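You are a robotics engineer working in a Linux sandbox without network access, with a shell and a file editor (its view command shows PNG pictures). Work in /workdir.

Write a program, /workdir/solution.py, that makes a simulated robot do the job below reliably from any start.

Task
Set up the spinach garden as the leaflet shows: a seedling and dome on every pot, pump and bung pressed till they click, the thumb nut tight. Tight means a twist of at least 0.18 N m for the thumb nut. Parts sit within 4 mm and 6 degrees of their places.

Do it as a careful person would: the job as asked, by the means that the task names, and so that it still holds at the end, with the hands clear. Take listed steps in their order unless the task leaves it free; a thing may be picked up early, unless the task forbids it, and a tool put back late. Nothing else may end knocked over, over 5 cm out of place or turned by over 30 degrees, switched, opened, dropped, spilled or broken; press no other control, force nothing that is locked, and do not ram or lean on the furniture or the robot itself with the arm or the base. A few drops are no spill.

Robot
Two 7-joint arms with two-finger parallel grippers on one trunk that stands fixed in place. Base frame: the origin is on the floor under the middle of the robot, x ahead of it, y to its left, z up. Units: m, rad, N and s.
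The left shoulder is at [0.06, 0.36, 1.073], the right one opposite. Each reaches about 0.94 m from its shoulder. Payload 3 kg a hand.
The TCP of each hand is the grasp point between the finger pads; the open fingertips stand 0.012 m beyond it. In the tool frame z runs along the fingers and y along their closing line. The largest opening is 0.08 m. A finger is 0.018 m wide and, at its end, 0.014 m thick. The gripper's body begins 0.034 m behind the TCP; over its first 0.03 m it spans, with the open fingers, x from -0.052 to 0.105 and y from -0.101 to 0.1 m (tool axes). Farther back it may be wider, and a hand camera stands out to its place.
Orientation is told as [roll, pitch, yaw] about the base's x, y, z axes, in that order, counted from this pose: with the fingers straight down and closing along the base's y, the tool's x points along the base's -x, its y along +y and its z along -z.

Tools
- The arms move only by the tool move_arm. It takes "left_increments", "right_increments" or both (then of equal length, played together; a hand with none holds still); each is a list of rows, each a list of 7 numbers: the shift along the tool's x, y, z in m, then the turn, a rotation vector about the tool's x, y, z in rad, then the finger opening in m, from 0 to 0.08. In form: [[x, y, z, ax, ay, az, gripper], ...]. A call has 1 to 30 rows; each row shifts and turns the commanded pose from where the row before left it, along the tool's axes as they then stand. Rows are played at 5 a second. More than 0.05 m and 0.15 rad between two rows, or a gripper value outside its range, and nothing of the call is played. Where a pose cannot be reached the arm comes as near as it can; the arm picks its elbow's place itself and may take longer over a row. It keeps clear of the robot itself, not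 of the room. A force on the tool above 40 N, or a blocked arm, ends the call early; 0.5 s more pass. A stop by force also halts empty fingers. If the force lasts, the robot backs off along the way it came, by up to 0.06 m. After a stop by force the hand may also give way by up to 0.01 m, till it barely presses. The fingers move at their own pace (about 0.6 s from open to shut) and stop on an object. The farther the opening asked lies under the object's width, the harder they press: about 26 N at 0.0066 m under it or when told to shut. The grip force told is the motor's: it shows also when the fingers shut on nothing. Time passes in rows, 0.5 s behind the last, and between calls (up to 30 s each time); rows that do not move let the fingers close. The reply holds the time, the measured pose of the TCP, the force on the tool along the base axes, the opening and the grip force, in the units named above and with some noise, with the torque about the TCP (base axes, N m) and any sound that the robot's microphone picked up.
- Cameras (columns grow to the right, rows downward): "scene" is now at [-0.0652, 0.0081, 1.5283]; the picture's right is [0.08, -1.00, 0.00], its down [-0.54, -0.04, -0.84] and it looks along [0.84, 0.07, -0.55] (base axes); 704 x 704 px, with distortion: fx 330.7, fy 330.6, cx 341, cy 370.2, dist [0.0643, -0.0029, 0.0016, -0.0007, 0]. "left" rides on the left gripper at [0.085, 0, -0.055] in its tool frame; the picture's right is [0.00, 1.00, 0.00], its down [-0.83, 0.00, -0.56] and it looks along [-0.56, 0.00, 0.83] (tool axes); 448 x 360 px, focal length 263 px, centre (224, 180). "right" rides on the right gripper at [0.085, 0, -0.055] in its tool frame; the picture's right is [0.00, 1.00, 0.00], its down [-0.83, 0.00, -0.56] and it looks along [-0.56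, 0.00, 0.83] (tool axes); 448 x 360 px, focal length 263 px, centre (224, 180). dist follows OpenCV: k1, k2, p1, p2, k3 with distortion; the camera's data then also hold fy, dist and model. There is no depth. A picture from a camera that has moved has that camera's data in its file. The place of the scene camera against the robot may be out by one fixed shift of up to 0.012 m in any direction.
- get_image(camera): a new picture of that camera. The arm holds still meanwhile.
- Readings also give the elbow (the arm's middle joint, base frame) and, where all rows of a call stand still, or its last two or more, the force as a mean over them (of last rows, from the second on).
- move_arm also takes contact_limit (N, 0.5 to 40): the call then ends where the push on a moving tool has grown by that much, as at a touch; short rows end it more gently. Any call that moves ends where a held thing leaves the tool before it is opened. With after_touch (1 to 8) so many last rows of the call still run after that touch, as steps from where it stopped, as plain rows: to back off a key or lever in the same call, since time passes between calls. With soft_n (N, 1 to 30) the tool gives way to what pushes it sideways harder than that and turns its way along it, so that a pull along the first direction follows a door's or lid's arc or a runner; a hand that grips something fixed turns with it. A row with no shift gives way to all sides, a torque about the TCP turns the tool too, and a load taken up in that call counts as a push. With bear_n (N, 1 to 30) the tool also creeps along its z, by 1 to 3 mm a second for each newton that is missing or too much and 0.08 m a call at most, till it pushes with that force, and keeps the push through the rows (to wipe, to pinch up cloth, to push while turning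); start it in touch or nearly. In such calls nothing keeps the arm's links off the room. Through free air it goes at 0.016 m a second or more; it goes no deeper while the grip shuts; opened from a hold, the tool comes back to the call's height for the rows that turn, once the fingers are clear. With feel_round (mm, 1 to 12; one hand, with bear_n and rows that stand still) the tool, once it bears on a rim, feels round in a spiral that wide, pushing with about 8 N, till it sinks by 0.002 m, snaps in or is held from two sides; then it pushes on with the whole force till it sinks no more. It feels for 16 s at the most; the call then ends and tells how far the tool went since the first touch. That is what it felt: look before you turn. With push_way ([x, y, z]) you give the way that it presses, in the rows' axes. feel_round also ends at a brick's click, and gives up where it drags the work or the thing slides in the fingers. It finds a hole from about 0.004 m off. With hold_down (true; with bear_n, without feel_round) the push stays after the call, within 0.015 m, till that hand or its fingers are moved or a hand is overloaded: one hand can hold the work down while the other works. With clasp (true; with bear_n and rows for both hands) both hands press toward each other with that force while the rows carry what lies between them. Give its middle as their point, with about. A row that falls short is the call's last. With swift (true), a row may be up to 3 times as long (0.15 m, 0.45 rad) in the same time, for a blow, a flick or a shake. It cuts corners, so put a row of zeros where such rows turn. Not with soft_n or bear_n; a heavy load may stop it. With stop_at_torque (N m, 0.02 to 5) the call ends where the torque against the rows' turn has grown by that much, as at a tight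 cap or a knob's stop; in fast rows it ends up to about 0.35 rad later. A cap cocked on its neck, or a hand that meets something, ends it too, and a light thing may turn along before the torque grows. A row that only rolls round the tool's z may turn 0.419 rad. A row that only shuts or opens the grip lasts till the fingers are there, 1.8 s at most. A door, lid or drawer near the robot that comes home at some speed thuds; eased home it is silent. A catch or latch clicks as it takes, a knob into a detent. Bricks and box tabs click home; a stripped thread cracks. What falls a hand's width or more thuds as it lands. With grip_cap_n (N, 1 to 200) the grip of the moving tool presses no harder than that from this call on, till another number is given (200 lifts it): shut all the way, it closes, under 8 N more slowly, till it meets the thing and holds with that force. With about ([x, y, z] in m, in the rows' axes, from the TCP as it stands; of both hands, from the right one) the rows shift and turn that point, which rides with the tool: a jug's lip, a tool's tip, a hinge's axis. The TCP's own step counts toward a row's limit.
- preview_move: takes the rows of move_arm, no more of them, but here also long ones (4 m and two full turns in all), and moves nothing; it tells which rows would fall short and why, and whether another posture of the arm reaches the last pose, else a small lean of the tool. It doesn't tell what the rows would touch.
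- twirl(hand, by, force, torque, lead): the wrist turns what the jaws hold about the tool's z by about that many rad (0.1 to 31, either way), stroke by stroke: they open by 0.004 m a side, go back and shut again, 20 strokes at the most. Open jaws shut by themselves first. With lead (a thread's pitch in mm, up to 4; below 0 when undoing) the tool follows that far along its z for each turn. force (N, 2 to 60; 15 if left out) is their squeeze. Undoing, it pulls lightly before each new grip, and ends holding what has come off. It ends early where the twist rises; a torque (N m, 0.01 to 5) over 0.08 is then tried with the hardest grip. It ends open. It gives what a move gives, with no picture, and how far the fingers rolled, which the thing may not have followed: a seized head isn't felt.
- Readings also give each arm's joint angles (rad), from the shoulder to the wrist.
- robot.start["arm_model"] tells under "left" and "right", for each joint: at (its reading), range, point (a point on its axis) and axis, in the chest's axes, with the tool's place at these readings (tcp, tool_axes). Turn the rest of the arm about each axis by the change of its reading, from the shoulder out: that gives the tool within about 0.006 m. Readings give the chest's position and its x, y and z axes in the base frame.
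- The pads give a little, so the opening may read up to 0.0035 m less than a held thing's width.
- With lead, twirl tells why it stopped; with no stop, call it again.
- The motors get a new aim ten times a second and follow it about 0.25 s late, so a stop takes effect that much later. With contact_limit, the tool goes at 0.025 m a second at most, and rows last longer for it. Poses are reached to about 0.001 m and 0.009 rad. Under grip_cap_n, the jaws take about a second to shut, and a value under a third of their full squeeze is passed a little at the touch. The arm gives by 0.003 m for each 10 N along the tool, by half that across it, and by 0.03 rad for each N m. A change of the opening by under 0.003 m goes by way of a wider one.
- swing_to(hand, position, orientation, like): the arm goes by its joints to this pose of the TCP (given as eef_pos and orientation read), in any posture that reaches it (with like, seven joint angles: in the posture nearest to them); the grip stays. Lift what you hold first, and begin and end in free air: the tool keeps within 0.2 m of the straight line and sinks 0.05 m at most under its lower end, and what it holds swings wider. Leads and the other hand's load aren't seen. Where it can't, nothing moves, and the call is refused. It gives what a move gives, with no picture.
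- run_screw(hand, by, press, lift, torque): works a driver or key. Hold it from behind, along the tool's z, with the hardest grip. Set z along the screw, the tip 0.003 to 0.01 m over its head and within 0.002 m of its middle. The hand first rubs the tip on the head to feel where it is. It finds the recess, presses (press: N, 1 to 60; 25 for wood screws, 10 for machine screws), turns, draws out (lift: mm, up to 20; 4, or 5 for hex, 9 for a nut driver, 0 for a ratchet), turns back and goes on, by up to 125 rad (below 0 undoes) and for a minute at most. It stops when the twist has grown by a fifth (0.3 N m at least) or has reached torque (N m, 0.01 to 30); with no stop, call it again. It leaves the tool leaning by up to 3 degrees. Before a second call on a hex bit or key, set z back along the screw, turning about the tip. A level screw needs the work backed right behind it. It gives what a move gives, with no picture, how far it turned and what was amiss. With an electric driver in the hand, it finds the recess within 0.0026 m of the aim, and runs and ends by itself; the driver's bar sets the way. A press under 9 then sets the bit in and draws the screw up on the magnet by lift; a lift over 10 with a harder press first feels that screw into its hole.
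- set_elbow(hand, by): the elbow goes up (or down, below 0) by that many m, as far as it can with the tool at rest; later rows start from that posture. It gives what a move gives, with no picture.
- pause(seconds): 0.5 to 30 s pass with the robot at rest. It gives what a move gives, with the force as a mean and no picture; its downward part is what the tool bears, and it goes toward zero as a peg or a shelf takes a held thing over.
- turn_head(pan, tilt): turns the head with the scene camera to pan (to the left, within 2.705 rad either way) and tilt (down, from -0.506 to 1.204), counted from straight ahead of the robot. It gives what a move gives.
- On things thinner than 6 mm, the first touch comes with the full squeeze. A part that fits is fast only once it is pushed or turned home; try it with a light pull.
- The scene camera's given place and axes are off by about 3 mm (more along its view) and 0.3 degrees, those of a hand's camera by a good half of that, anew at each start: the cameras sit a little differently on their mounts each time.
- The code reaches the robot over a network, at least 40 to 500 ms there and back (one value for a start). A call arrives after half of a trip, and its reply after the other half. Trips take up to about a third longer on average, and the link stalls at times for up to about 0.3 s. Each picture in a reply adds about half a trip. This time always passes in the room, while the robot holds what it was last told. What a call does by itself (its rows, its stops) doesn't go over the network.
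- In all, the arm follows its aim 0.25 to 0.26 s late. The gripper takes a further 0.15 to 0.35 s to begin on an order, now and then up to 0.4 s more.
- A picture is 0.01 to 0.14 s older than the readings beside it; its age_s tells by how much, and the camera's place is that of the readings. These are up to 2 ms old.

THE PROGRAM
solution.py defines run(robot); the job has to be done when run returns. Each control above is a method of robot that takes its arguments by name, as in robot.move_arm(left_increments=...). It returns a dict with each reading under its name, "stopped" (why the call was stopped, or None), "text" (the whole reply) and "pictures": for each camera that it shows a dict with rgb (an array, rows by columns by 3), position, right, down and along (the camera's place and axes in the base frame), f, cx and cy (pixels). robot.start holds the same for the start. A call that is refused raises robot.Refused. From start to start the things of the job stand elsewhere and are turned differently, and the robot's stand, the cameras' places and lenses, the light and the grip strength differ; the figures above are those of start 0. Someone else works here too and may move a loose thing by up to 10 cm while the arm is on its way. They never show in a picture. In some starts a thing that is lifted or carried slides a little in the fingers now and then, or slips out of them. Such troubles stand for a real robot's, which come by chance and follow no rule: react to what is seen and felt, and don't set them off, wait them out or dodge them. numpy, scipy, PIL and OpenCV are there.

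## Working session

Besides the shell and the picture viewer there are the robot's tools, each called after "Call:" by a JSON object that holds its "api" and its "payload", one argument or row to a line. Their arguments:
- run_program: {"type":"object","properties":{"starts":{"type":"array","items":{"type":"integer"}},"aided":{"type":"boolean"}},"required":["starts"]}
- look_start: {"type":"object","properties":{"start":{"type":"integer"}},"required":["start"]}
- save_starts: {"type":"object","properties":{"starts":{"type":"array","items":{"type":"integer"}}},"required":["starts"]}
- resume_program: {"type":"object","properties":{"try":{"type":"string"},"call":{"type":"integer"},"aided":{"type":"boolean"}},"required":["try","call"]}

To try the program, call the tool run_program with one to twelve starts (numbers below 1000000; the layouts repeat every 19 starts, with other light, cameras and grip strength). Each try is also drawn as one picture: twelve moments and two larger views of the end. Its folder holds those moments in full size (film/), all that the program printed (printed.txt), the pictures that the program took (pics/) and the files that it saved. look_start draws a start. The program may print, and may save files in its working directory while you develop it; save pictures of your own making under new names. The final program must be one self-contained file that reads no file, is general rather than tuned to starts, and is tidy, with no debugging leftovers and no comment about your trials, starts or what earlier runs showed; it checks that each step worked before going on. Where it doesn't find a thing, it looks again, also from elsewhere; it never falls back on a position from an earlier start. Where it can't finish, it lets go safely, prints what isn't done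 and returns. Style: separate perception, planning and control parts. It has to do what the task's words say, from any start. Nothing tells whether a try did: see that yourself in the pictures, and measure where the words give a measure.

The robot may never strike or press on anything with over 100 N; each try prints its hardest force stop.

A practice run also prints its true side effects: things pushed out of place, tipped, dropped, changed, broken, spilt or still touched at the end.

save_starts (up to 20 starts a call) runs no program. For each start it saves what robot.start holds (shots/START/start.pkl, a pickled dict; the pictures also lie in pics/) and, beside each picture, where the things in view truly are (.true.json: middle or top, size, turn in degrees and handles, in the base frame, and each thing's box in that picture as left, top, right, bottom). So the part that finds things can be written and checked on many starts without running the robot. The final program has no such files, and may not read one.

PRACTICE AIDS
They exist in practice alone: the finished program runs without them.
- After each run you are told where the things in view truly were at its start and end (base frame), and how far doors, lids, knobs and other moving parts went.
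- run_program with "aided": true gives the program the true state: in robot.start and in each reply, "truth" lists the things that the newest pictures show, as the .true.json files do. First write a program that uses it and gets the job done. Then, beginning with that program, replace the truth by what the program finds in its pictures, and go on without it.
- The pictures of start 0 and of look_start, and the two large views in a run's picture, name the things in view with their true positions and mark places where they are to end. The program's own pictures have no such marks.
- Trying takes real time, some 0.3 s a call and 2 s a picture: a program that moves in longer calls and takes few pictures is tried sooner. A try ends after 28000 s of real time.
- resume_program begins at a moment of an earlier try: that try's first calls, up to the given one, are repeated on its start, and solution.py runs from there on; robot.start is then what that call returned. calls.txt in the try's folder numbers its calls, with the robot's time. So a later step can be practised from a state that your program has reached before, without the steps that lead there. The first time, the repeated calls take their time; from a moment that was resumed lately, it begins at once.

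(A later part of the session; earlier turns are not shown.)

```bash
cd /workdir; cat src/f_job.py
```

```text
# =============================================================================
# Control: the job
# =============================================================================

ATTEMPTS = 10               # for each part
SPARE_STEPS = 6             # parts that may have to be fitted a second time
SWING = 0.15                # by which a part may swing in the fingers on its way
NUT_PITCH, NUT_TWIST = 1 * MM, 0.26
NUT_STROKE = (2.2, -1.3)    # headings between which the hand turns the nut
LAMP_SPRING = 0.02          # by which the lamp turns back when the nut is let go


class Job:
    """The steps of the work, each with its checks."""

    def __init__(self, robot):
        self.robot = robot
        self.arms = {side: Arm(robot, side) for side in SHOULDERS}
        self.steps = leaflet_steps()
        self.layout = None
        self.begin(None)

    def begin(self, step):
        self.step = step            # the step in hand
        self.grasp = None           # how its part was taken
        self.grip = None            # pose of the held part in the tool frame
        self.imprint = None         # how it looked there
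        self.failed = []            # grasps of it that did not work
        self.overviews = []         # views in which it was found after it had gone astray
        self.mistaken = []          # poses at which it turned out not to be
        self.lost = set()           # other loose parts that were not seen in their places then
        self.last_held = None       # where the hand was when something last went wrong

    # --- Moving about ---

    def surroundings(self, arm):
        """Relief of all that an arm has to keep clear of, the other hand included."""
        others = [(hand_shape(WIDE_OPEN), other.pose) for other in self.arms.values() if other is not arm]
        if arm.held_width and self.layout.has(POST):
            others.append((CANOPY, self.layout.tank))
        return self.layout.relief(self.step if arm.held_width else None, others=others)

    def travel(self, arm, goal, opening=None):
        """Goes to a pose clear of all that is known; at the end by feel, if it is narrow there."""
        span = self.grasp.opening if arm.held_width else opening or arm.opening
        relief, load, floor = self.surroundings(arm), np.zeros((0, 3)), max(arm.aim.p[2], goal.p[2])
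        if arm.held_width:
            load = self.grip @ self.step.shape.skin(4 * MM)
            load[:, 2] += SWING * np.abs(load[:, 0])
            floor = TABLE + TRAY_LEVEL + self.step.handling.top + TIP + 3 * MM
        way = plan_way(arm.side, arm.aim, goal, span, load, relief, floor)
        if way[-1].p[2] > goal.p[2] + 0.01 and relief.crowding(arm.side, goal, span)[0]:
            arm.follow(way, opening)
            if arm.descend((goal.p[2], 5 * MM)):
                raise Trouble("the hand met something")
            arm.play(arm.still(2))
        else:
            arm.follow([*way, goal], opening)

    def park(self, arm):
        """Takes a hand out of the other one's way; a part in it is kept low."""
        place, opening = self.layout.parking(arm.side), WIDE_OPEN
        if arm.held_width:
            body = np.vstack([arm_points(arm.side, place, self.grasp.opening, 8), self.grip @ self.step.shape.hull])
            place, opening = place.at_height(self.surroundings(arm).clear_height(place, body) + WAY_MARGIN), None
        if np.linalg.norm(place.p - arm.pose.p) > 0.01:
            self.travel(arm, place, opening)

    # --- Finding things ---

    def find_base(self, arm, shape, guess, turn):
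        """Pose of the tank, the tray or the deck at the start; if it is not plain, from other viewpoints too."""
        view = View(self.robot.start["pictures"][arm.side], arm.width, arm.mount)
        for offset in (0.0, 0.1, -0.1, None):
            found = search(view, shape, guess, 0.18, turn)
            if found and found[0].merit > SURE:
                return found[0].pose
            if offset is not None:
                arm.move(tool_pose((0.58, guess.p[1] + offset, TABLE + 0.33)), rest=2)
                view = arm.look()
        raise Trouble(f"the {shape.name} is not to be seen")

    def survey(self):
        """Finds the tank, the tray and the deck."""
        for side, arm in self.arms.items():
            arm.mount = mount_from_fingers(self.robot.start["pictures"][side], arm.width) or Pose()
        self.layout = Layout(self.steps,
                             self.find_base(self.arms["left"], TANK, upright(0.8, 0, TABLE), 0.6),
                             self.find_base(self.arms["right"], TRAY, upright(0.66, -0.3, TABLE + TRAY_LEVEL), 0.3),
                             self.find_base(self.arms["left"], DECK, upright(0.72, 0.3, TABLE + DECK_LEVEL), 0.35))

    def overview(self, arm, middle, yaw):
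        """A view from high up, or None if the arm cannot get there."""
        tool = viewpoint(arm.side, (*middle[:2], TABLE + 0.02 + 0.06 * self.layout.has(POST)), 0.36, yaw)
        if not can_reach(arm.side, tool) or any(self.surroundings(arm).crowding(arm.side, tool, WIDE_OPEN)):
            return None
        self.travel(arm, tool, WIDE_OPEN)
        return arm.look()

    def follow_neighbours(self, view, step):
        """Finds the loose parts anew that a falling one has pushed aside."""
        layout = self.layout
        for other, pose in layout.loose.items():
            covers = layout.things(step, other, *self.lost)
            seen = fit(view, other.shape, pose, covers=covers)
            if other is step or seen.in_view < 0.5 or seen.match > 0.45:
                continue
            found = search(view, other.shape, pose, 0.05, 0 if other.shape.is_round else 0.6, covers)
            found = [sighting for sighting in found if sighting.merit > 0.65 and is_vacant(other.shape, sighting.pose, covers)]
            if found:
                layout.loose[other] = found[0].pose
            else:
                self.lost.add(other)

    def hunt(self, step):
        """Looks from several sides for a part that is not where it was thought to be, standing or fallen."""
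        arm, layout, shape = self.arms[step.handling.side], self.layout, step.shape
        last = layout.loose[step]
        self.mistaken += [last] * bool(self.overviews)

        def credible(pose):
            x, y, _ = middle = pose @ shape.middle
            return (x > TABLE_FRONT and y > WALL and is_vacant(shape, pose, covers)
                    and 2 * sum(view.has_colour(shape, pose, covers, hidden=True) for view in views) > len(views)
                    and all(np.linalg.norm(middle - other @ shape.middle) > 5 * MM for other in self.mistaken))

        views, poses = [], []
        for spot, yaw in itertools.product(layout.spots_to_search(step, self.last_held), (0.0, QUARTER, -1.2)):
            view = self.overview(arm, spot, yaw)
            if view is None:
                continue
            views.insert(0, view)
            self.follow_neighbours(view, step)
            ground, covers = layout.relief(step, *self.lost), layout.things(step, *self.lost)
            for attitude, turn in attitudes(shape, False) + attitudes(shape, True) * (len(views) > 1):
                guess = Pose(spot, rotation(z=layout.home(step).yaw) @ attitude).at_height(TABLE + 0.02)
                found = search(view, shape, guess, 0.18, turn, covers, ground)
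                found = [sighting for sighting in found if sighting.match > 0.3 and credible(sighting.pose)]
                poses += [sighting.pose for sighting in found]
                if found and found[0].merit > 0.8:
                    break
            found = sorted((fit_fallen(views, shape, pose, covers) for pose in poses), key=merit, reverse=True)
            found = [sighting for sighting in found[:10] if credible(sighting.pose)]
            poses = [sighting.pose for sighting in found]
            if found and found[0].merit > (0.85, 0.7, SURE)[min(len(views), 3) - 1]:
                layout.loose[step], self.overviews = poses[0], views
                return
        raise Trouble("it is nowhere to be seen")

    def update_tank(self, view, covers=(), doubt=0.0):
        """Finds the tank anew; returns how far it was off. A change within the view's doubt is not believed."""
        layout = self.layout
        before, shape, covers = layout.tank, layout.tank_shape(), layout.parts(self.step) + list(covers)
        seen = locate(view, shape, before, covers, plain=1.0)
        if seen.match < 0.7:
            seen = max([seen] + search(view, shape, before, 0.12, 0.6), key=merit)
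        if seen.match < SURE:
            raise Trouble("the tank is not to be seen")
        change = apart(before, seen.pose) + 0.1 * abs(seen.pose.yaw - before.yaw)
        if change > doubt:
            layout.tank = seen.pose
        return change

    # --- The tank ---

    def move_tank(self, goal):
        """Slides the tank to a place: by the deck's handle, or else with the open fingers against its front wall."""
        arm, layout = self.arms["left"], self.layout

        def tool(tank, point, lift=0.0):
            return tool_pose(tank @ point, tank.yaw, lean_to_reach("left", tank @ entry, tank.yaw, lean)).moved(z=lift)

        self.park(self.arms["right"])
        for _ in range(4):
            entry, bearing, lean = layout.tank_hold(goal)
            self.travel(arm, tool(layout.tank, entry, 0.057), WIDE_OPEN)
            if self.update_tank(arm.look()) < 0.005:
                break
        start = layout.tank
        way = [upright(*(start.p + share * (goal.p - start.p)), start.yaw + turn * wrap(goal.yaw - start.yaw))
               for share, turn in ((0, 0), (0.5, 0.8), (1, 1))]
        arm.move(tool(start, entry, 0.027))
        try:
            if arm.descend((tool(start, entry).p[2], 0.004)):
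                raise Trouble("the fingers met something over the tank")
            if layout.has(DECK):
                arm.set_fingers(0.0)
            arm.move(*[tool(tank, bearing) for tank in way], tool(goal, entry), step=0.012)
            layout.tank = goal
        finally:
            arm.set_fingers(WIDE_OPEN)
            arm.rise(arm.aim.p[2] + 0.057, step=0.03)
        self.travel(arm, viewpoint("left", goal @ (0, 0, RIM_HEIGHT * MM), 0.24))
        self.update_tank(arm.look())
        self.park(arm)

    def fetch_tank(self):
        if self.layout.tank_is_astray():
            self.move_tank(self.layout.work_place())

    # --- Picking up and setting down ---

    def hover(self, step, grasp, relief):
        """Brings the open fingers over a grasp."""
        how = step.handling
        opening = WIDE_OPEN if step.shape in (DECK, LAMP) else grasp.opening
        tool = grasp.tool.moved(z=max(headroom(step, self.layout.loose[step]), 0.045 + TIP - how.point[2]) + 0.02)
        tool = tool.at_height(max(tool.p[2], relief.clear_height(tool, arm_points(how.side, tool, opening)) + WAY_MARGIN))
        try:
            self.travel(self.arms[how.side], tool, opening)
        except Trouble:
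            self.failed.append(grasp)
            raise

    def approach(self, step):
        """Brings the open fingers over a loose part; returns the grasp, planned on a picture from there."""
        layout, arm = self.layout, self.arms[step.handling.side]
        planned = None
        for _ in range(7):
            if place := plan_clearing(step, layout, self.failed):
                self.move_tank(place)
            part, relief = layout.loose[step], layout.relief(step)
            planned = plan_grasp(step, part, relief, self.failed, planned)
            if planned is None:
                raise Trouble("it is out of reach")
            self.hover(step, planned, relief)
            view, covers = arm.look(), layout.things(step, *self.lost)
            if self.overviews or self.last_held:
                seen = locate_astray(view, self.overviews, step.shape, part, covers)
            else:
                seen = locate(view, step.shape, part, covers)
            if seen.match < SURE:
                self.hunt(step)
                continue
            layout.loose[step] = seen.pose
            grasp = plan_grasp(step, seen.pose, relief, self.failed, planned)
            if grasp and grasp.is_like(planned, 0.15):
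                return grasp
        raise Trouble("it could not be found for sure")

    def take_hold(self, step):
        how, layout = step.handling, self.layout
        arm, grasp = self.arms[how.side], self.approach(step)
        part, tool = layout.loose[step], grasp.tool
        self.grasp, self.overviews = grasp, []
        clear = layout.relief(step).clear_height(tool, arm_points(how.side, tool, grasp.opening))
        arm.move(tool.at_height(max(clear, tool.p[2] + headroom(step, part)) + 0.008), opening=grasp.opening, step=0.02)
        if arm.descend((tool.p[2], 0.004)) and arm.pose.p[2] > tool.p[2] + 0.002:
            self.failed.append(grasp)
            raise Trouble("the fingers met something beside it")
        for _ in range(3):
            if arm.pose.p[2] < tool.p[2] - 0.9 * MM:
                arm.rise(arm.aim.p[2] + MM)
        self.failed += [grasp] * grasp.askew
        arm.grasp(grasp.width, how.squeeze)
        self.grip = squared_grip(how, grasp.point, arm.pose, part)
        self.imprint = Imprint(arm.look(), step.shape, self.grip, layout.things(step))

    def check_grip(self, arm, view):
        """Follows a part that has slid in the fingers; True if it has."""
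        narrower = arm.width < arm.held_width - 2.5 * MM
        if self.imprint.holds(view) and not narrower:
            return False
        grip = slid_grip(view, self.step.shape, self.grip, 0.3 if narrower else SURE)
        if grip is None and narrower:
            raise Trouble("it has slid in the fingers")
        if grip is not None:
            self.grip, self.imprint, arm.held_width = grip, Imprint(view, self.step.shape, grip), arm.width
        return grip is not None

    def holding(self, place, height):
        """Tool pose that holds the part a height over a place."""
        return place.moved(z=height) @ self.grip.inverse()

    def release(self, step, place, opening):
        """Opens the fingers and draws back."""
        arm = self.arms[step.handling.side]
        arm.set_fingers(opening)
        self.layout.loose[step], self.last_held = place, None
        arm.rise(arm.aim.p[2] + headroom(step, place) + 0.03)

    def set_down(self, step):
        """Puts the held part on a free place, from where it can be taken with a better grip."""
        arm = self.arms[step.handling.side]
        layout, place, rest = plan_setting_down(step, self.grasp, self.grip, self.layout, self.failed)
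        if layout is not self.layout:
            self.move_tank(layout.tank)
        tool = self.holding(place, 0)
        self.failed.append(Grasp(tool, None, 0))
        self.travel(arm, tool.moved(z=0.045 if step.shape in (POST, DECK, LAMP) else 0.025))
        touched = arm.descend((tool.p[2] + 0.012, 3 * MM), (tool.p[2] - 0.025, MM), limit=2)
        if not touched or arm.pose.p[2] > tool.p[2] + (0.03 if step.shape in (DECK, LAMP) else 0.012):
            raise Trouble("it did not touch down")
        self.failed = []
        self.release(step, rest, max(step.girth, self.grasp.width) + FINGER_ROOM)

    # --- Setting in ---

    def find_lamp(self, view, covers=()):
        """Sighting of the lamp on the post, where it has some play."""
        tank = self.layout.tank
        pivot = tank @ self.steps[-1].seat
        guess = (tank @ self.steps[-2].seat).nudged(np.array([-0.002, 0, 0, 0, -0.025, 0]), pivot)
        return fit(view, LAMP, guess, ON_TENON, pivot, covers, reaches=(8, 5, 3, 2, 1.5))

    def pot_offset(self, view, step, held):
        """How far the pot under a seedling or dome stands off the middle of its hole."""
        pot = next(other for other in self.steps if other.shape is POT and other.number == step.number)
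        seat = self.layout.tank @ pot.seat
        seen = fit(view, POT, seat, covers=self.layout.things(pot) + held)
        return seen.pose.p - seat.p if seen.match > SURE and apart(seen.pose, seat) < 3 * MM else np.zeros(3)

    def seating(self, step):
        """The seat, turned to suit the grip, and whether the hand has room and reach there once the tank is at hand."""
        layout = self.layout
        if step.handling.side == "right" and layout.tank_is_astray():
            layout = layout.with_tank(layout.work_place())
        return plan_seating(step.handling, layout.tank @ step.seat, self.grip, self.grasp.opening, layout.relief(step))

    def carry(self, step):
        """Brings the held part over its seat, and returns the seat as seen from there."""
        how = step.handling
        arm = self.arms[how.side]
        for _ in range(5):
            if how.side == "right":
                self.fetch_tank()
            seat = self.seating(step)[0]
            self.travel(arm, self.holding(seat, how.hover))
            view = arm.look()
            if self.check_grip(arm, view):
                continue
            held = [(step.shape, view.tool @ self.grip)]
            if step.shape is NUT:
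                lamp = self.find_lamp(view, held)
                if lamp.match > 0.4:
                    return Pose(lamp.pose @ (*np.array(LAMP_HOLE) * MM, 0), seat.R).at_height(seat.p[2])
            tank_view, doubt = (self.arms["right"].look(), 0.004) if how.side == "left" else (view, 0.0)
            if self.update_tank(tank_view, held, doubt) < 0.005:
                seat = self.seating(step)[0]
                return seat.moved(*self.pot_offset(view, step, held)) if step.shape in (SEEDLING, DOME) else seat
        raise Trouble("it does not come to rest over its place")

    def press_home(self, step, floor):
        """Lowers the held part till it touches, and presses on where that is due; True if it is home."""
        how = step.handling
        arm, clicks = self.arms[how.side], step.shape in (PUMP, BUNG)
        touched = arm.descend((floor + how.entry + 0.003, 3 * MM), (floor + how.entry - 0.003, MM),
                              (floor + 0.003, 3 * MM), (floor - 0.005, MM))
        print("gap", step.name, round((arm.pose.p[2] - floor) * 1000, 1))  # DEV
        entered = 2 * MM < arm.pose.p[2] - floor < how.entry - 2.5 * MM and step.shape is not NUT
        if not arm.clicked if clicks else entered:
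            touched = arm.descend((floor - 0.010, MM), limit=15 if clicks else 5)
            print("pressed", step.name, round((arm.pose.p[2] - floor) * 1000, 1))  # DEV
        if clicks:
            return arm.clicked
        if not touched and not arm.descend((floor - 0.012, MM)):
            raise Trouble("nothing bears it in its place")
        return arm.pose.p[2] - floor < (8 * MM if step.shape is NUT else max(2.5 * MM, how.entry / 4))

    def insert(self, step, seat):
        """Lowers the held part into its place, trying round about if it lands on the rim."""
        how = step.handling
        arm, misses, bias = self.arms[how.side], [], np.zeros(2)
        for _ in range(14):
            wanted = next_offset(misses, how.play)
            seated = self.holding(seat.moved(*(wanted - bias)), 0)
            arm.move(seated.moved(z=how.entry + 0.012), step=0.02)
            if self.press_home(step, seated.p[2]):
                return
            missed = (arm.pose @ self.grip.p - seat.p)[:2]
            print("missed", np.round(missed * 1000, 1), np.round(wanted * 1000, 1))  # DEV
            bias += 0.6 * (missed - wanted)
            arm.rise(seated.p[2] + (how.hover if step.shape is PUMP else how.entry + 0.012))
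            misses = [] if self.check_grip(arm, arm.look()) else misses + [missed]
        raise Trouble("it does not go in")

    def turn_stroke(self, arm):
        """Turns the held nut as far as the wrist goes, slowly once the twist rises; True if it gets tight."""
        free = True
        while (left := heading(arm.pose) - NUT_STROKE[1]) > 0.1:
            if free:
                arm.roll(left, 0.15, NUT_PITCH, stop_at_torque=0.1)
                free = not arm.stopped
            else:
                arm.roll(0.08, 0.04, NUT_PITCH)
            if (twist := arm.twist) > NUT_TWIST:
                arm.play(arm.still(2))
                if twist + arm.twist > 2 * NUT_TWIST:
                    return True
        return False

    def tighten(self, step, seat):
        """Screws the nut down stroke by stroke till it is tight; if it binds on the way, it is turned back a little."""
        arm, first = self.arms["right"], NUT_STROKE[0]
        axis = (seat.p + (self.layout.tank @ step.seat).p) / 2 + (0, 0, step.handling.point[2])
        gap, binds = (arm.pose @ self.grip.p)[2] - seat.p[2], 0
        for _ in range(24):
            start = heading(arm.pose)
            tight = self.turn_stroke(arm)
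            gap = max(0.0, gap - NUT_PITCH * (start - heading(arm.pose)) / (2 * np.pi))
            if tight:
                print("tight", round(gap * 1000, 1), round(arm.twist, 2))  # DEV
                if gap < 3 * MM or binds == 2:
                    self.square_lamp(arm)
                    return
                binds += 1
                arm.roll(heading(arm.pose) - first, 0.15, NUT_PITCH)
                continue
            arm.set_fingers(step.handling.opening)
            arm.roll(heading(arm.pose) - first, 0.4)
            arm.move(tool_pose(axis + (0, 0, gap), first), rest=2)
            arm.grasp(step.handling.width)
        raise Trouble("it does not get tight")

    def square_lamp(self, arm):
        """Turns post and lamp back within their play, too lightly to undo the nut with which they have turned along."""
        angle = 0.05
        for _ in range(6):
            arm.roll(-angle, 0.02)
            view = arm.look()
            lamp = self.find_lamp(view, [(NUT, upright(*(view.tool.p - (0, 0, 0.017))))])
            angle = min(self.layout.tank.yaw + LAMP_SPRING - lamp.pose.yaw, 0.03)
            if lamp.match < SURE or angle < 0.008 or arm.twist < -0.07:
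                return

    def sits(self, view, step, seat):
        """Whether a view shows a part on its seat."""
        covers = self.layout.things(step)
        seen = self.find_lamp(view, covers) if step.shape is LAMP else fit(view, step.shape, seat, covers=covers)
        print("seen", step.name, np.round((seen.pose.p - seat.p) * 1000, 1), round(np.degrees(seen.pose.tilt), 1), round(seen.match, 2), round(seen.in_view, 2))  # DEV
        least, farthest = (0.35, 8 * MM) if step.shape is NUT else (0.5, 5 * MM)
        return seen.match > least and apart(seen.pose, seat) < farthest

    def let_go(self, step, seat):
        """Lets go of a part in its seat, and looks whether it sits."""
        how, layout = step.handling, self.layout
        arm = self.arms[how.side]
        self.release(step, seat, max(how.opening, self.grasp.opening))
        if step.shape is PUMP:
            self.park(arm)
        if not self.sits(arm.look(), step, seat):
            raise Trouble("it does not sit in its place")
        if step.shape in (PUMP, BUNG) and not arm.clicked:
            raise Trouble("it came loose again")
        del layout.loose[step]
        layout.fitted.append(step)
        if how.side == "left" or step.shape in (POST, NUT):
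            self.park(arm)

    def fit_part(self, step):
        """Takes a part from wherever it is to its seat; False if it first had to be set down for a better grip."""
        how, layout = step.handling, self.layout
        arm = self.arms[how.side]
        if how.side == "left":
            self.fetch_tank()
        self.take_hold(step)
        part, seat = layout.loose[step], layout.tank @ step.seat
        if apart(part, seat) < 4 * MM and part.tilt < 0.06 and part.p[2] < seat.p[2] + how.entry:
            seat = part.at_height(seat.p[2])
            home = step.shape is NUT or self.press_home(step, self.holding(seat, 0).p[2])
        else:
            home = False
        if not home:
            floor = arm.aim.p[2]
            arm.rise(floor + (0.04 if step.shape is POST else 0.015), step=0.008)
            if arm.width < arm.held_width - 2.5 * MM:
                arm.descend((floor - 2 * MM, 2 * MM), limit=2)
                self.release(step, part, self.grasp.opening)
                raise Trouble("it slid in the fingers as it was lifted")
            self.check_grip(arm, arm.look())
            if not self.seating(step)[1] or (0.03 < part.tilt < TOPPLED and how.wobble > 0.2):
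                self.set_down(step)
                return False
            seat = self.carry(step)
            self.insert(step, seat)
        if step.shape is NUT:
            self.tighten(step, seat)
        self.let_go(step, seat)
        return True

    # --- The whole job ---

    def free_hand(self, step):
        """Sets down what the hand holds, or else opens it and draws it back."""
        arm = self.arms[step.handling.side]
        self.last_held = arm.pose
        if arm.held_width:
            arm.rise(arm.aim.p[2] + 0.02)
            self.set_down(step)
            return
        try:
            arm.move(arm.aim.at_height(max(arm.aim.p[2] + 0.03, TABLE + 0.16)),
                     opening=max(arm.opening, step.handling.opening))
        except Trouble:
            self.park(arm)

    def complete(self, step):
        """Fits a part, starting anew when something goes wrong; returns whether all went smoothly."""
        self.begin(step)
        arm = self.arms[step.handling.side]
        arm.clicked, last = False, None
        for attempt in range(ATTEMPTS):
            try:
                if last:
                    would_not_go_in = arm.held_width
                    self.free_hand(step)
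                    if would_not_go_in and not self.review():
                        return True
                last = None
                if self.fit_part(step):
                    return attempt == 0
            except Trouble as trouble:
                print("TROUBLE", step.name, trouble)  # DEV
                last = trouble
        raise last or Trouble("no grip of it suits its place")

    def review(self):
        """Looks over the uppermost fitted parts; True if all sit. The others are to be fitted anew."""
        arm, layout = self.arms["right"], self.layout
        doubtful = layout.uppermost()
        if not doubtful:
            return True
        self.park(self.arms["left"])
        for tool in layout.review_poses():
            if doubtful:
                self.travel(arm, tool, WIDE_OPEN)
                view = arm.look()
                self.update_tank(view, doubt=2 * MM)
                doubtful = [step for step in doubtful if not self.sits(view, step, layout.tank @ step.seat)]
        for step in doubtful:
            print("TROUBLE review", step.name)  # DEV
            layout.fitted.remove(step)
            layout.loose[step] = layout.tank @ step.seat
        self.park(arm)
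        return not doubtful

    def undone(self):
        return [step for step in self.steps if not self.layout or step not in self.layout.fitted]

    def work(self):
        self.survey()
        for _ in range(3):
            with contextlib.suppress(Trouble):
                self.fetch_tank()
        for _ in range(len(self.steps) + SPARE_STEPS):
            if not self.undone():
                return
            smooth = self.complete(self.undone()[0])
            if not smooth or not self.undone() or self.undone()[0].shape is POST:
                self.review()
        raise Trouble("parts do not stay in their places")

    def give_up(self):
        """Leaves no part in the air and no hand on the work."""
        for arm in self.arms.values():
            with contextlib.suppress(Trouble, self.robot.Refused):
                if arm.held_width:
                    self.set_down(self.step)
            with contextlib.suppress(Trouble, self.robot.Refused):
                if arm.held_width:
                    arm.descend((TABLE + TIP, 4 * MM), limit=2)
                arm.set_fingers(min(arm.width + 0.015, WIDE_OPEN))
                arm.rise(max(arm.aim.p[2], TABLE + 0.2) + 0.04)


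def run(robot):
    job = Job(robot)
    try:
        job.work()
    except Exception as trouble:
        job.give_up()
        print(f"Stopped{' at the ' + job.step.name if job.step else ''}: {trouble}.")
        print("Not done:", ", ".join(step.name for step in job.undone()) or "the last check")
    else:
        print("The garden is set up.")
```

```bash
cd /workdir; cat src/e_arm.py; cat src/a_geometry.py
```

```text
# =============================================================================
# Control: one arm
# =============================================================================

ELBOW_PLAY = 0.08   # by which an elbow may stand beside the plane of shoulder and wrist
SLACK = 2.0         # grip force under which the fingers hold nothing fast


def rows_between(start, goal, opening, step):
    """Rows of move_arm for a straight way from one tool pose to another."""
    shift, turn = goal.p - start.p, rotation_vector(start.R.T @ goal.R)
    count = int(max(1, np.ceil(np.linalg.norm(shift) / step), np.ceil(np.linalg.norm(turn) / 0.14)))
    return [[*map(float, (start.R @ rotation(*(turn * k / count))).T @ shift / count),
             *map(float, turn / count), float(opening)] for k in range(count)]


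class Arm:
    """An arm with its gripper and its hand camera.

    Rows count from the commanded pose, round which the joints stick and slip. So that pose is
    kept as `aim`, and only drawn a little toward each reading.
    """

    def __init__(self, robot, side):
        self.robot, self.side = robot, side
        self.opening = WIDE_OPEN
        self.mount = Pose()
        self.clicked = False
        self.held_width = None
        self.note(robot.start)
        self.aim = self.pose

    def note(self, reply):
        def read(name):
            return reply[f"{self.side}_{name}"]

        self.pose = Pose(read("eef_pos"), Rotation.from_euler("xyz", read("orientation")).as_matrix() @ FINGERS_DOWN)
        self.width, self.squeeze = read("gripper_width"), read("gripper_force")
        self.twist = -float(self.pose.R[:, 2] @ read("moment"))
        self.elbow, self.stopped = np.array(read("elbow")), reply.get("stopped")
        for sound in re.findall("snap|click|pop", str(reply.get("heard"))):
            self.clicked = sound != "pop"

    def play(self, rows, trim=0.0, **options):
        """Plays rows till one is stopped; `trim` is how far the aim is then drawn toward the reading."""
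        for first in range(0, len(rows), 30):
            batch = rows[first:first + 30]
            self.note(self.robot.move_arm(**{f"{self.side}_increments": batch}, **options))
            for row in batch:
                self.aim = self.aim @ Pose(row[:3], rotation(*row[3:6]))
            if self.stopped or np.linalg.norm(self.pose.p - self.aim.p) > 0.008:
                self.aim = self.pose
            if self.held_width:
                self.check_hold()
            if self.stopped:
                return
        error = np.r_[self.pose.p - self.aim.p, rotation_vector(self.pose.R @ self.aim.R.T)]
        self.aim = self.aim.nudged(trim * error, Pose(self.aim.p))

    def check_hold(self):
        """Makes sure that there is still something between the fingers; slack ones are shut again first."""
        stopped = self.stopped
        if self.squeeze < SLACK and "left the" not in str(stopped):
            self.note(self.robot.move_arm(**{f"{self.side}_increments": self.still(3)}))
            self.stopped = self.stopped or stopped
        if self.width < 0.25 * self.held_width or "left the" in str(self.stopped):
            self.held_width = None
            raise Trouble("it slipped out of the fingers")

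    def still(self, count):
        return [[0.0] * 6 + [float(self.opening)]] * count

    def move(self, *goals, opening=None, step=0.04, rest=0):
        """Goes through free air by way of the given poses."""
        if opening is not None:
            self.opening = opening
        at, rows = self.aim, []
        for goal in goals:
            at, rows = goal, rows + rows_between(at, goal, self.opening, step)
        self.play(rows + self.still(rest), trim=0.12)
        if self.stopped or np.linalg.norm(self.pose.p - goals[-1].p) > 0.008:
            raise Trouble(f"the {self.side} arm did not get where it was sent ({self.stopped or 'out of reach'})")

    def follow(self, way, opening=None):
        """Goes along a way, bringing the elbow back on top where a change of the tool's lean has swung it aside."""
        leg = []
        for pose in way:
            leg.append(pose)
            if pose is way[-1] or pose.R[:, 2] @ self.aim.R[:, 2] < 0.88:
                self.move(*leg, opening=opening, rest=2 * (pose is way[-1]))
                leg = []
                if abs((self.elbow - SHOULDERS[self.side]) @ Posture(self.side, self.pose).sideways) > ELBOW_PLAY:
                    self.note(self.robot.set_elbow(hand=self.side, by=0.1))

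    def rise(self, height, step=0.02):
        self.move(self.aim.at_height(height), step=step)

    def descend(self, *legs, limit=3.0):
        """Goes straight down leg by leg, each a height and a row length; True if it touched something."""
        at, rows = self.aim, []
        for height, step in legs:
            if height < at.p[2]:
                rows += rows_between(at, at.at_height(height), self.opening, step)
                at = at.at_height(height)
        self.stopped = None
        self.play(rows, trim=0.3, contact_limit=limit)
        if self.stopped:
            self.aim = at.at_height(self.pose.p[2])
        return bool(self.stopped)

    def roll(self, angle, step, lead=0.0, **options):
        """Turns clockwise about the fingers' axis, following a thread of this pitch."""
        count = int(np.ceil(abs(angle) / step))
        row = [0.0, 0.0, float(lead * angle / count / (2 * np.pi)), 0.0, 0.0, float(angle / count), float(self.opening)]
        self.play([row] * count + self.still(2), **options)

    def set_fingers(self, opening, squeeze=200):
        self.opening, self.held_width = opening, None
        self.play(self.still(1), grip_cap_n=squeeze)

    def grasp(self, width, squeeze=200):
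        """Shuts the fingers on a thing of this width; on anything else they open again."""
        opening = self.opening
        self.set_fingers(0.0, squeeze)
        if not -5 * MM < self.width - width < 2.5 * MM:
            self.set_fingers(opening)
            raise Trouble("the fingers did not close on it")
        self.held_width = self.width

    def look(self):
        return View(self.robot.get_image(camera=self.side)["pictures"][self.side], self.width, self.mount)
"""Sets up the spinach garden in the order of its leaflet.

The file has five parts: geometry, the shapes of the kit, perception (fitting
those shapes to the hand cameras' pictures), planning (grips, reach and ways)
and control (arm motions, and the job that strings them together).
Units are m, rad and N; sizes of shapes are written in mm.
"""
import contextlib
import copy
import functools
import itertools
import re

import cv2
import numpy as np
from scipy import ndimage
from scipy.spatial.transform import Rotation

MM = 0.001
QUARTER = np.pi / 2


class Trouble(Exception):
    """A step did not work out."""


# =============================================================================
# Geometry
# =============================================================================

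def rotation(x=0.0, y=0.0, z=0.0):
    """Matrix of a rotation vector."""
    return Rotation.from_rotvec([x, y, z]).as_matrix()


def rotation_vector(matrix):
    return Rotation.from_matrix(matrix).as_rotvec()


def unit(vectors):
    return vectors / np.linalg.norm(vectors, axis=-1, keepdims=True)


def wrap(angle, period=2 * np.pi):
    return (angle + period / 2) % period - period / 2


class Pose:
    """A place p and axes R; `@` chains poses or maps points."""

    def __init__(self, p=(0, 0, 0), R=None):
        self.p = np.array(p, float)
        self.R = np.eye(3) if R is None else R

    def __matmul__(self, other):
        if isinstance(other, Pose):
            return Pose(self.R @ other.p + self.p, self.R @ other.R)
        return np.asarray(other, float) @ self.R.T + self.p

    def inverse(self):
        return Pose(-self.R.T @ self.p, self.R.T)

    def moved(self, x=0.0, y=0.0, z=0.0):
        return Pose(self.p + [x, y, z], self.R)

    def at_height(self, z):
        return Pose([self.p[0], self.p[1], z], self.R)

    def nudged(self, step, frame):
        """Shifted by step[:3] and turned by step[3:] in the frame's axes, about its origin."""
        turn = rotation(*(frame.R @ step[3:]))
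        return Pose(frame.p + turn @ (self.p - frame.p) + frame.R @ step[:3], turn @ self.R)

    @property
    def yaw(self):
        return float(np.arctan2(self.R[1, 0] - self.R[0, 1], self.R[0, 0] + self.R[1, 1]))

    @property
    def tilt(self):
        return float(np.arccos(np.clip(self.R[2, 2], -1, 1)))


def upright(x=0.0, y=0.0, z=0.0, yaw=0.0):
    return Pose([x, y, z], rotation(z=yaw))


def turn_between(a, b):
    return float(np.linalg.norm(rotation_vector(a.R.T @ b.R)))


def apart(a, b):
    """Level distance between two poses."""
    return float(np.hypot(*(a.p - b.p)[:2]))


FINGERS_DOWN = np.diag([-1.0, 1.0, -1.0])


def tool_pose(p, yaw=0.0, lean=0.0):
    """Tool at p with the fingers down, then leaning ahead and turned about the vertical."""
    return Pose(p, rotation(z=yaw) @ rotation(y=-lean) @ FINGERS_DOWN)


def tool_angles(tool):
    """Heading, pitch and roll of a tool; the heading is counted so that the wrists never pass its jump."""
    yaw, pitch, roll = Rotation.from_matrix(tool.R @ FINGERS_DOWN).as_euler("ZYX")
    return np.array([wrap(yaw - 0.9) + 0.9, pitch, roll])


def heading(tool):
    return float(tool_angles(tool)[0])


def turning(start, goal, share):
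    """The tool's axes a share of the way through a turn."""
    angles = (1 - share) * tool_angles(start) + share * tool_angles(goal)
    return Rotation.from_euler("ZYX", angles).as_matrix() @ FINGERS_DOWN
```

```bash
cd /workdir; ls runs | tail -15; cat dev/story.sh dev/log.sh dev/sum.sh; cat build.py; cat dev/hooks.py
```

```text
045_start14
045_start6
045_start9
046_start126
046_start127
046_start128
046_start129
046_start130
046_start131
046_start132
046_start133
046_start134
046_start135
046_start136
046_start137
#!/bin/bash
# story.sh RUN : outline of a try
for d in /workdir/runs/$1*; do echo "--- $(basename $d)"; grep -E '^(== |-- |TROUBLE|FAILED|ALL DONE|CRASH|STOPPED|   TRUE|    neighbours.*(\(|\[.[a-z]))|set_elbow|Error' $d/printed.txt | sed -e 's/  */ /g' -e 's/ (after call \([0-9]*\))/ #\1/' | uniq | awk '/^== /{if(n>1||b~/TROUBLE|hunt/) printf "%s", b; b=$0"\n"; n=0; next} {b=b $0"\n"; n++} END{printf "%s", b}' | cut -c1-${2:-150}; done
#!/bin/bash
# log.sh RUN [width] : compact printed.txt
sed -e 's/"stopped in row \([0-9]*\)[^"]*as much as was asked[^"]*"/TOUCH\1/' -e "s/{'contact_limit': \([0-9.]*\)}/L\1/" -e 's/, / /g' -e 's/ ey[-0-9.]*//' -e 's/  */ /g' /workdir/runs/$1*/printed.txt | grep -v ' look v' | cut -c1-${2:-170}
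#!/bin/bash
# sum.sh RUNPREFIX : troubles, misses, slides per try
for d in /workdir/runs/$1*; do echo "--- $(basename $d)"; awk '/^== /{st=$0; sub(/== /,"",st); sub(/ \(after.*/,"",st)} /^missed/{c[st]++} /^TROUBLE|^FAILED|Trouble:|Error|ALL DONE|TRUE|^tight/{print substr($0,1,120) " " k} /^ *slid /{print st, r, $0, k} /^ *rest /{r=$2} /search r180/{if(st!="") h[st]++} /^ *#[0-9]/{k=$1} END{s=""; for(n in c) s=s n " x" c[n] "; "; t=""; for(n in h) t=t n " x" h[n] "; "; print "misses: " s " hunts: " t " calls " k}' $d/printed.txt | uniq; done
"""build.py [dev [runner=run0] [state=runs/..json] [stop=name] [drop=name:share]]"""
import glob,sys,json,re
src=''.join(open(f).read().rstrip('\n')+'\n\n\n' for f in sorted(glob.glob('/workdir/src/*.py'))).rstrip('\n')+'\n'
if 'dev' in sys.argv:
    a=dict(x.split('=') for x in sys.argv[2:])
    st=json.load(open(a['state'])) if 'state' in a else None
    src+=open('/workdir/dev/hooks.py').read()+f"STATE={st!r}\nSTOP={a.get('stop')!r}\nDROP={a.get('drop')!r}\n"+open(f"/workdir/dev/{a.get('runner','run0')}.py").read()
    if st: print('resume at call',st['calls'])
else:
    src=re.sub(r'^.*# DEV\n','',src,flags=re.M)
compile(src,'solution.py','exec'); open('/workdir/solution.py','w').write(src); print(len(src.split('\n')),'lines')

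# ============================ DEV HOOKS (never in the final file) ============================
import json as _json, time as _time, pickle as _pickle, traceback as _tb
np.set_printoptions(suppress=True, linewidth=200)
_S = dict(calls=0, views=0, robot=None)
def _fmt(p): return f"{np.round(p.p*1000,1)} y{np.degrees(p.yaw):.1f} t{np.degrees(p.tilt):.1f}"
class _Robot:
    def __init__(s, r): s._r = r; s.start = r.start; s.Refused = r.Refused
    def __getattr__(s, n):
        f = getattr(s._r, n)
        def g(**k):
            r = f(**k); _S['calls'] += 1
            if 'left the tool' in str(r.get('stopped')): _S['slip'] = 1
            if n == 'get_image':
                if r.get('truth'): _truth(r, 1)
                _S['pic'] = r['pictures'][k['camera']]; _S['cam'] = k['camera']; return r
            h = k.get('hand') or ('left' if 'left_increments' in k else 'right')
            o = {a: (np.round(b, 2).tolist() if a == 'push_way' else b) for a, b in k.items() if 'incr' not in a and a != 'hand'}
            nrows = len(k.get(h + '_increments', []))
            extra = [l for l in r['text'].split('\n') if not l.startswith(('time:', 'left_', 'right_', 'chest', 'head', 'left joints', 'right joints')) and l.strip()]
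            print(f"  #{_S['calls']} t{r['time']} {h[0]} {n if n!='move_arm' else nrows} {o or ''} p{np.round(np.array(r[h+'_eef_pos'])*1000,1).tolist()} o{r[h+'_orientation']} F{r.get(h+'_mean force', r[h+'_wrist_force'])} M{r[h+'_moment']} w{r[h+'_gripper_width']*1000:.1f}/{r[h+'_gripper_force']} ey{r[h+'_elbow'][1]:.2f} q{np.round(r[h+'_joint angles'][4:],1).tolist()}", extra or '')
            return r
        return g
_look = Arm.look
def _look2(self):
    v = _look(self); v.tag = f"v{_S['calls']:03d}{self.side[0]}"; v.items = {}
    d = {k: (x.tolist() if hasattr(x, 'tolist') else x) for k, x in _S['pic'].items() if k != 'rgb'}
    d.update(opening=self.width, mount=[self.mount.p.tolist(), self.mount.R.tolist()], reading=[self.pose.p.tolist(), self.pose.R.tolist()], fits=[])
    v.meta = d
    cv2.imwrite(v.tag + '.png', v.rgb[:, :, ::-1]); _json.dump(d, open(v.tag + '.json', 'w'))
    print(f"  #{_S['calls']} look {v.tag} tool-reading {np.round((v.tool.p-self.pose.p)*1000,2)} {np.round(rotation_vector(v.tool.R@self.pose.R.T)*1000,1)}")
    return v
Arm.look = _look2
def _log(kind, view, shape, guess, s):
    print(f"    {kind} {shape.name}: {_fmt(s.pose)} d{np.round((s.pose.p-guess.p)*1000,1)} m{s.match:.2f} v{s.in_view:.2f}")
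    if hasattr(view, 'meta'):
        view.meta['fits'].append([shape.name, s.pose.p.tolist(), s.pose.R.tolist(), s.match, kind, guess.p.tolist(), guess.R.tolist()])
        _json.dump(view.meta, open(view.tag + '.json', 'w'))
_fit, _search = fit, search
def fit(view, shape, pose, *a, **k):
    s = _fit(view, shape, pose, *a, **k)
    if not _S.get('in') and not k.get('also') and not _S.get('quiet'): _log('fit', view, shape, pose, s)
    return s
def search(view, shape, guess, radius, *a, **k):
    was = _S.get('in'); _S['in'] = True; t = _time.process_time()
    try: S = _search(view, shape, guess, radius, *a, **k)
    finally: _S['in'] = was
    if was or _S.get('quiet'): pass
    elif S: _log(f'search r{radius*1000:.0f} {_time.process_time()-t:.1f}s', view, shape, guess, S[0])
    else: print('    search', shape.name, radius, 'nothing')
    return S
def _truth(r, odd=0):
    t = r.get('truth') or []
    for x in t.get('things', []) if isinstance(t, dict) else t:
        if not odd or x['tilt'] > 3: print('   TRUE', x['name'], x['centre'], x['yaw'], x['tilt'])
def _enc(o):
    if isinstance(o, Pose): return {'P': [o.p.tolist(), o.R.tolist()]}
    if isinstance(o, Step): return {'S': o.name}
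    if isinstance(o, Layout): return {'L': _enc(vars(o))}
    if isinstance(o, (list, tuple)): return [_enc(x) for x in o]
    if isinstance(o, dict): return {'D': [[_enc(k), _enc(v)] for k, v in o.items()]}
    if isinstance(o, (np.floating, np.bool_)): return o.item()
    return o
def _dec(o, steps):
    if isinstance(o, list): return [_dec(x, steps) for x in o]
    if isinstance(o, dict):
        if 'P' in o: return Pose(o['P'][0], np.array(o['P'][1]))
        if 'S' in o: return next(s for s in steps if s.name == o['S'])
        if 'L' in o:
            l = Layout.__new__(Layout); vars(l).update(_dec(o['L'], steps)); return l
        return {_dec(k, steps): _dec(v, steps) for k, v in o['D']}
    return o
def _save(job, name):
    st = {k: _enc(v) for k, v in vars(job).items() if k not in ('robot', 'arms', 'steps', 'imprint', 'overviews', 'failed', 'mistaken', 'grasp', 'lost') and not callable(v)}
    st['arms'] = {h: [_enc(a.mount), a.opening, a.held_width] for h, a in job.arms.items()}; st['calls'] = _S['calls']
    _json.dump(st, open(f"state_{name.replace(' ', '')}.json", 'w')); print(f"== {name} (after call {_S['calls']})")
def _restore(job, st):
    for k, v in st.items():
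        if k == 'arms':
            for h, (m, o, w) in v.items(): a = job.arms[h]; a.mount = _dec(m, job.steps); a.opening = o; a.held_width = w
        elif k == 'calls': _S['calls'] = v
        else: setattr(job, k, _dec(v, job.steps))

_ff = fit_fallen
def fit_fallen(views, shape, pose, covers):
    _S['in'] = True
    try: s = _ff(views, shape, pose, covers)
    finally: _S['in'] = False
    if s.merit > .5: _log(f'fallen{len(views)}', views[0], shape, pose, s)
    return s

_sg = slid_grip
def slid_grip(*a):
    _S['quiet'] = True
    try: return _sg(*a)
    finally: _S['quiet'] = False
_fn = Job.follow_neighbours
def _fn2(job, view, step):
    before = dict(job.layout.loose); _S['quiet'] = True
    try: _fn(job, view, step)
    finally: _S['quiet'] = False
    print('    neighbours', [(s.name, np.round((p.p - before[s].p) * 1000)[:2].tolist()) for s, p in job.layout.loose.items() if p is not before[s]], 'lost', [s.name for s in job.lost])
Job.follow_neighbours = _fn2
def _announce(name):
    f = getattr(Job, name)
    def g(job, *a, **k):
        print(f"-- {name} #{_S['calls']}", *([_fmt(a[0])] if name == 'move_tank' else [np.round(tool_angles(a[1].tool), 2), 'z', round(a[1].point[2] * 1000), 'w', round(a[1].width * 1000, 1), 'part', _fmt(job.layout.loose[a[0]]), awkwardness(a[0].handling.side, a[1].tool, a[1].opening, a[2])] if name == 'hover' else []))
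        return f(job, *a, **k)
    setattr(Job, name, g)
for _n in ('hunt', 'move_tank', 'set_down', 'hover'): _announce(_n)
```

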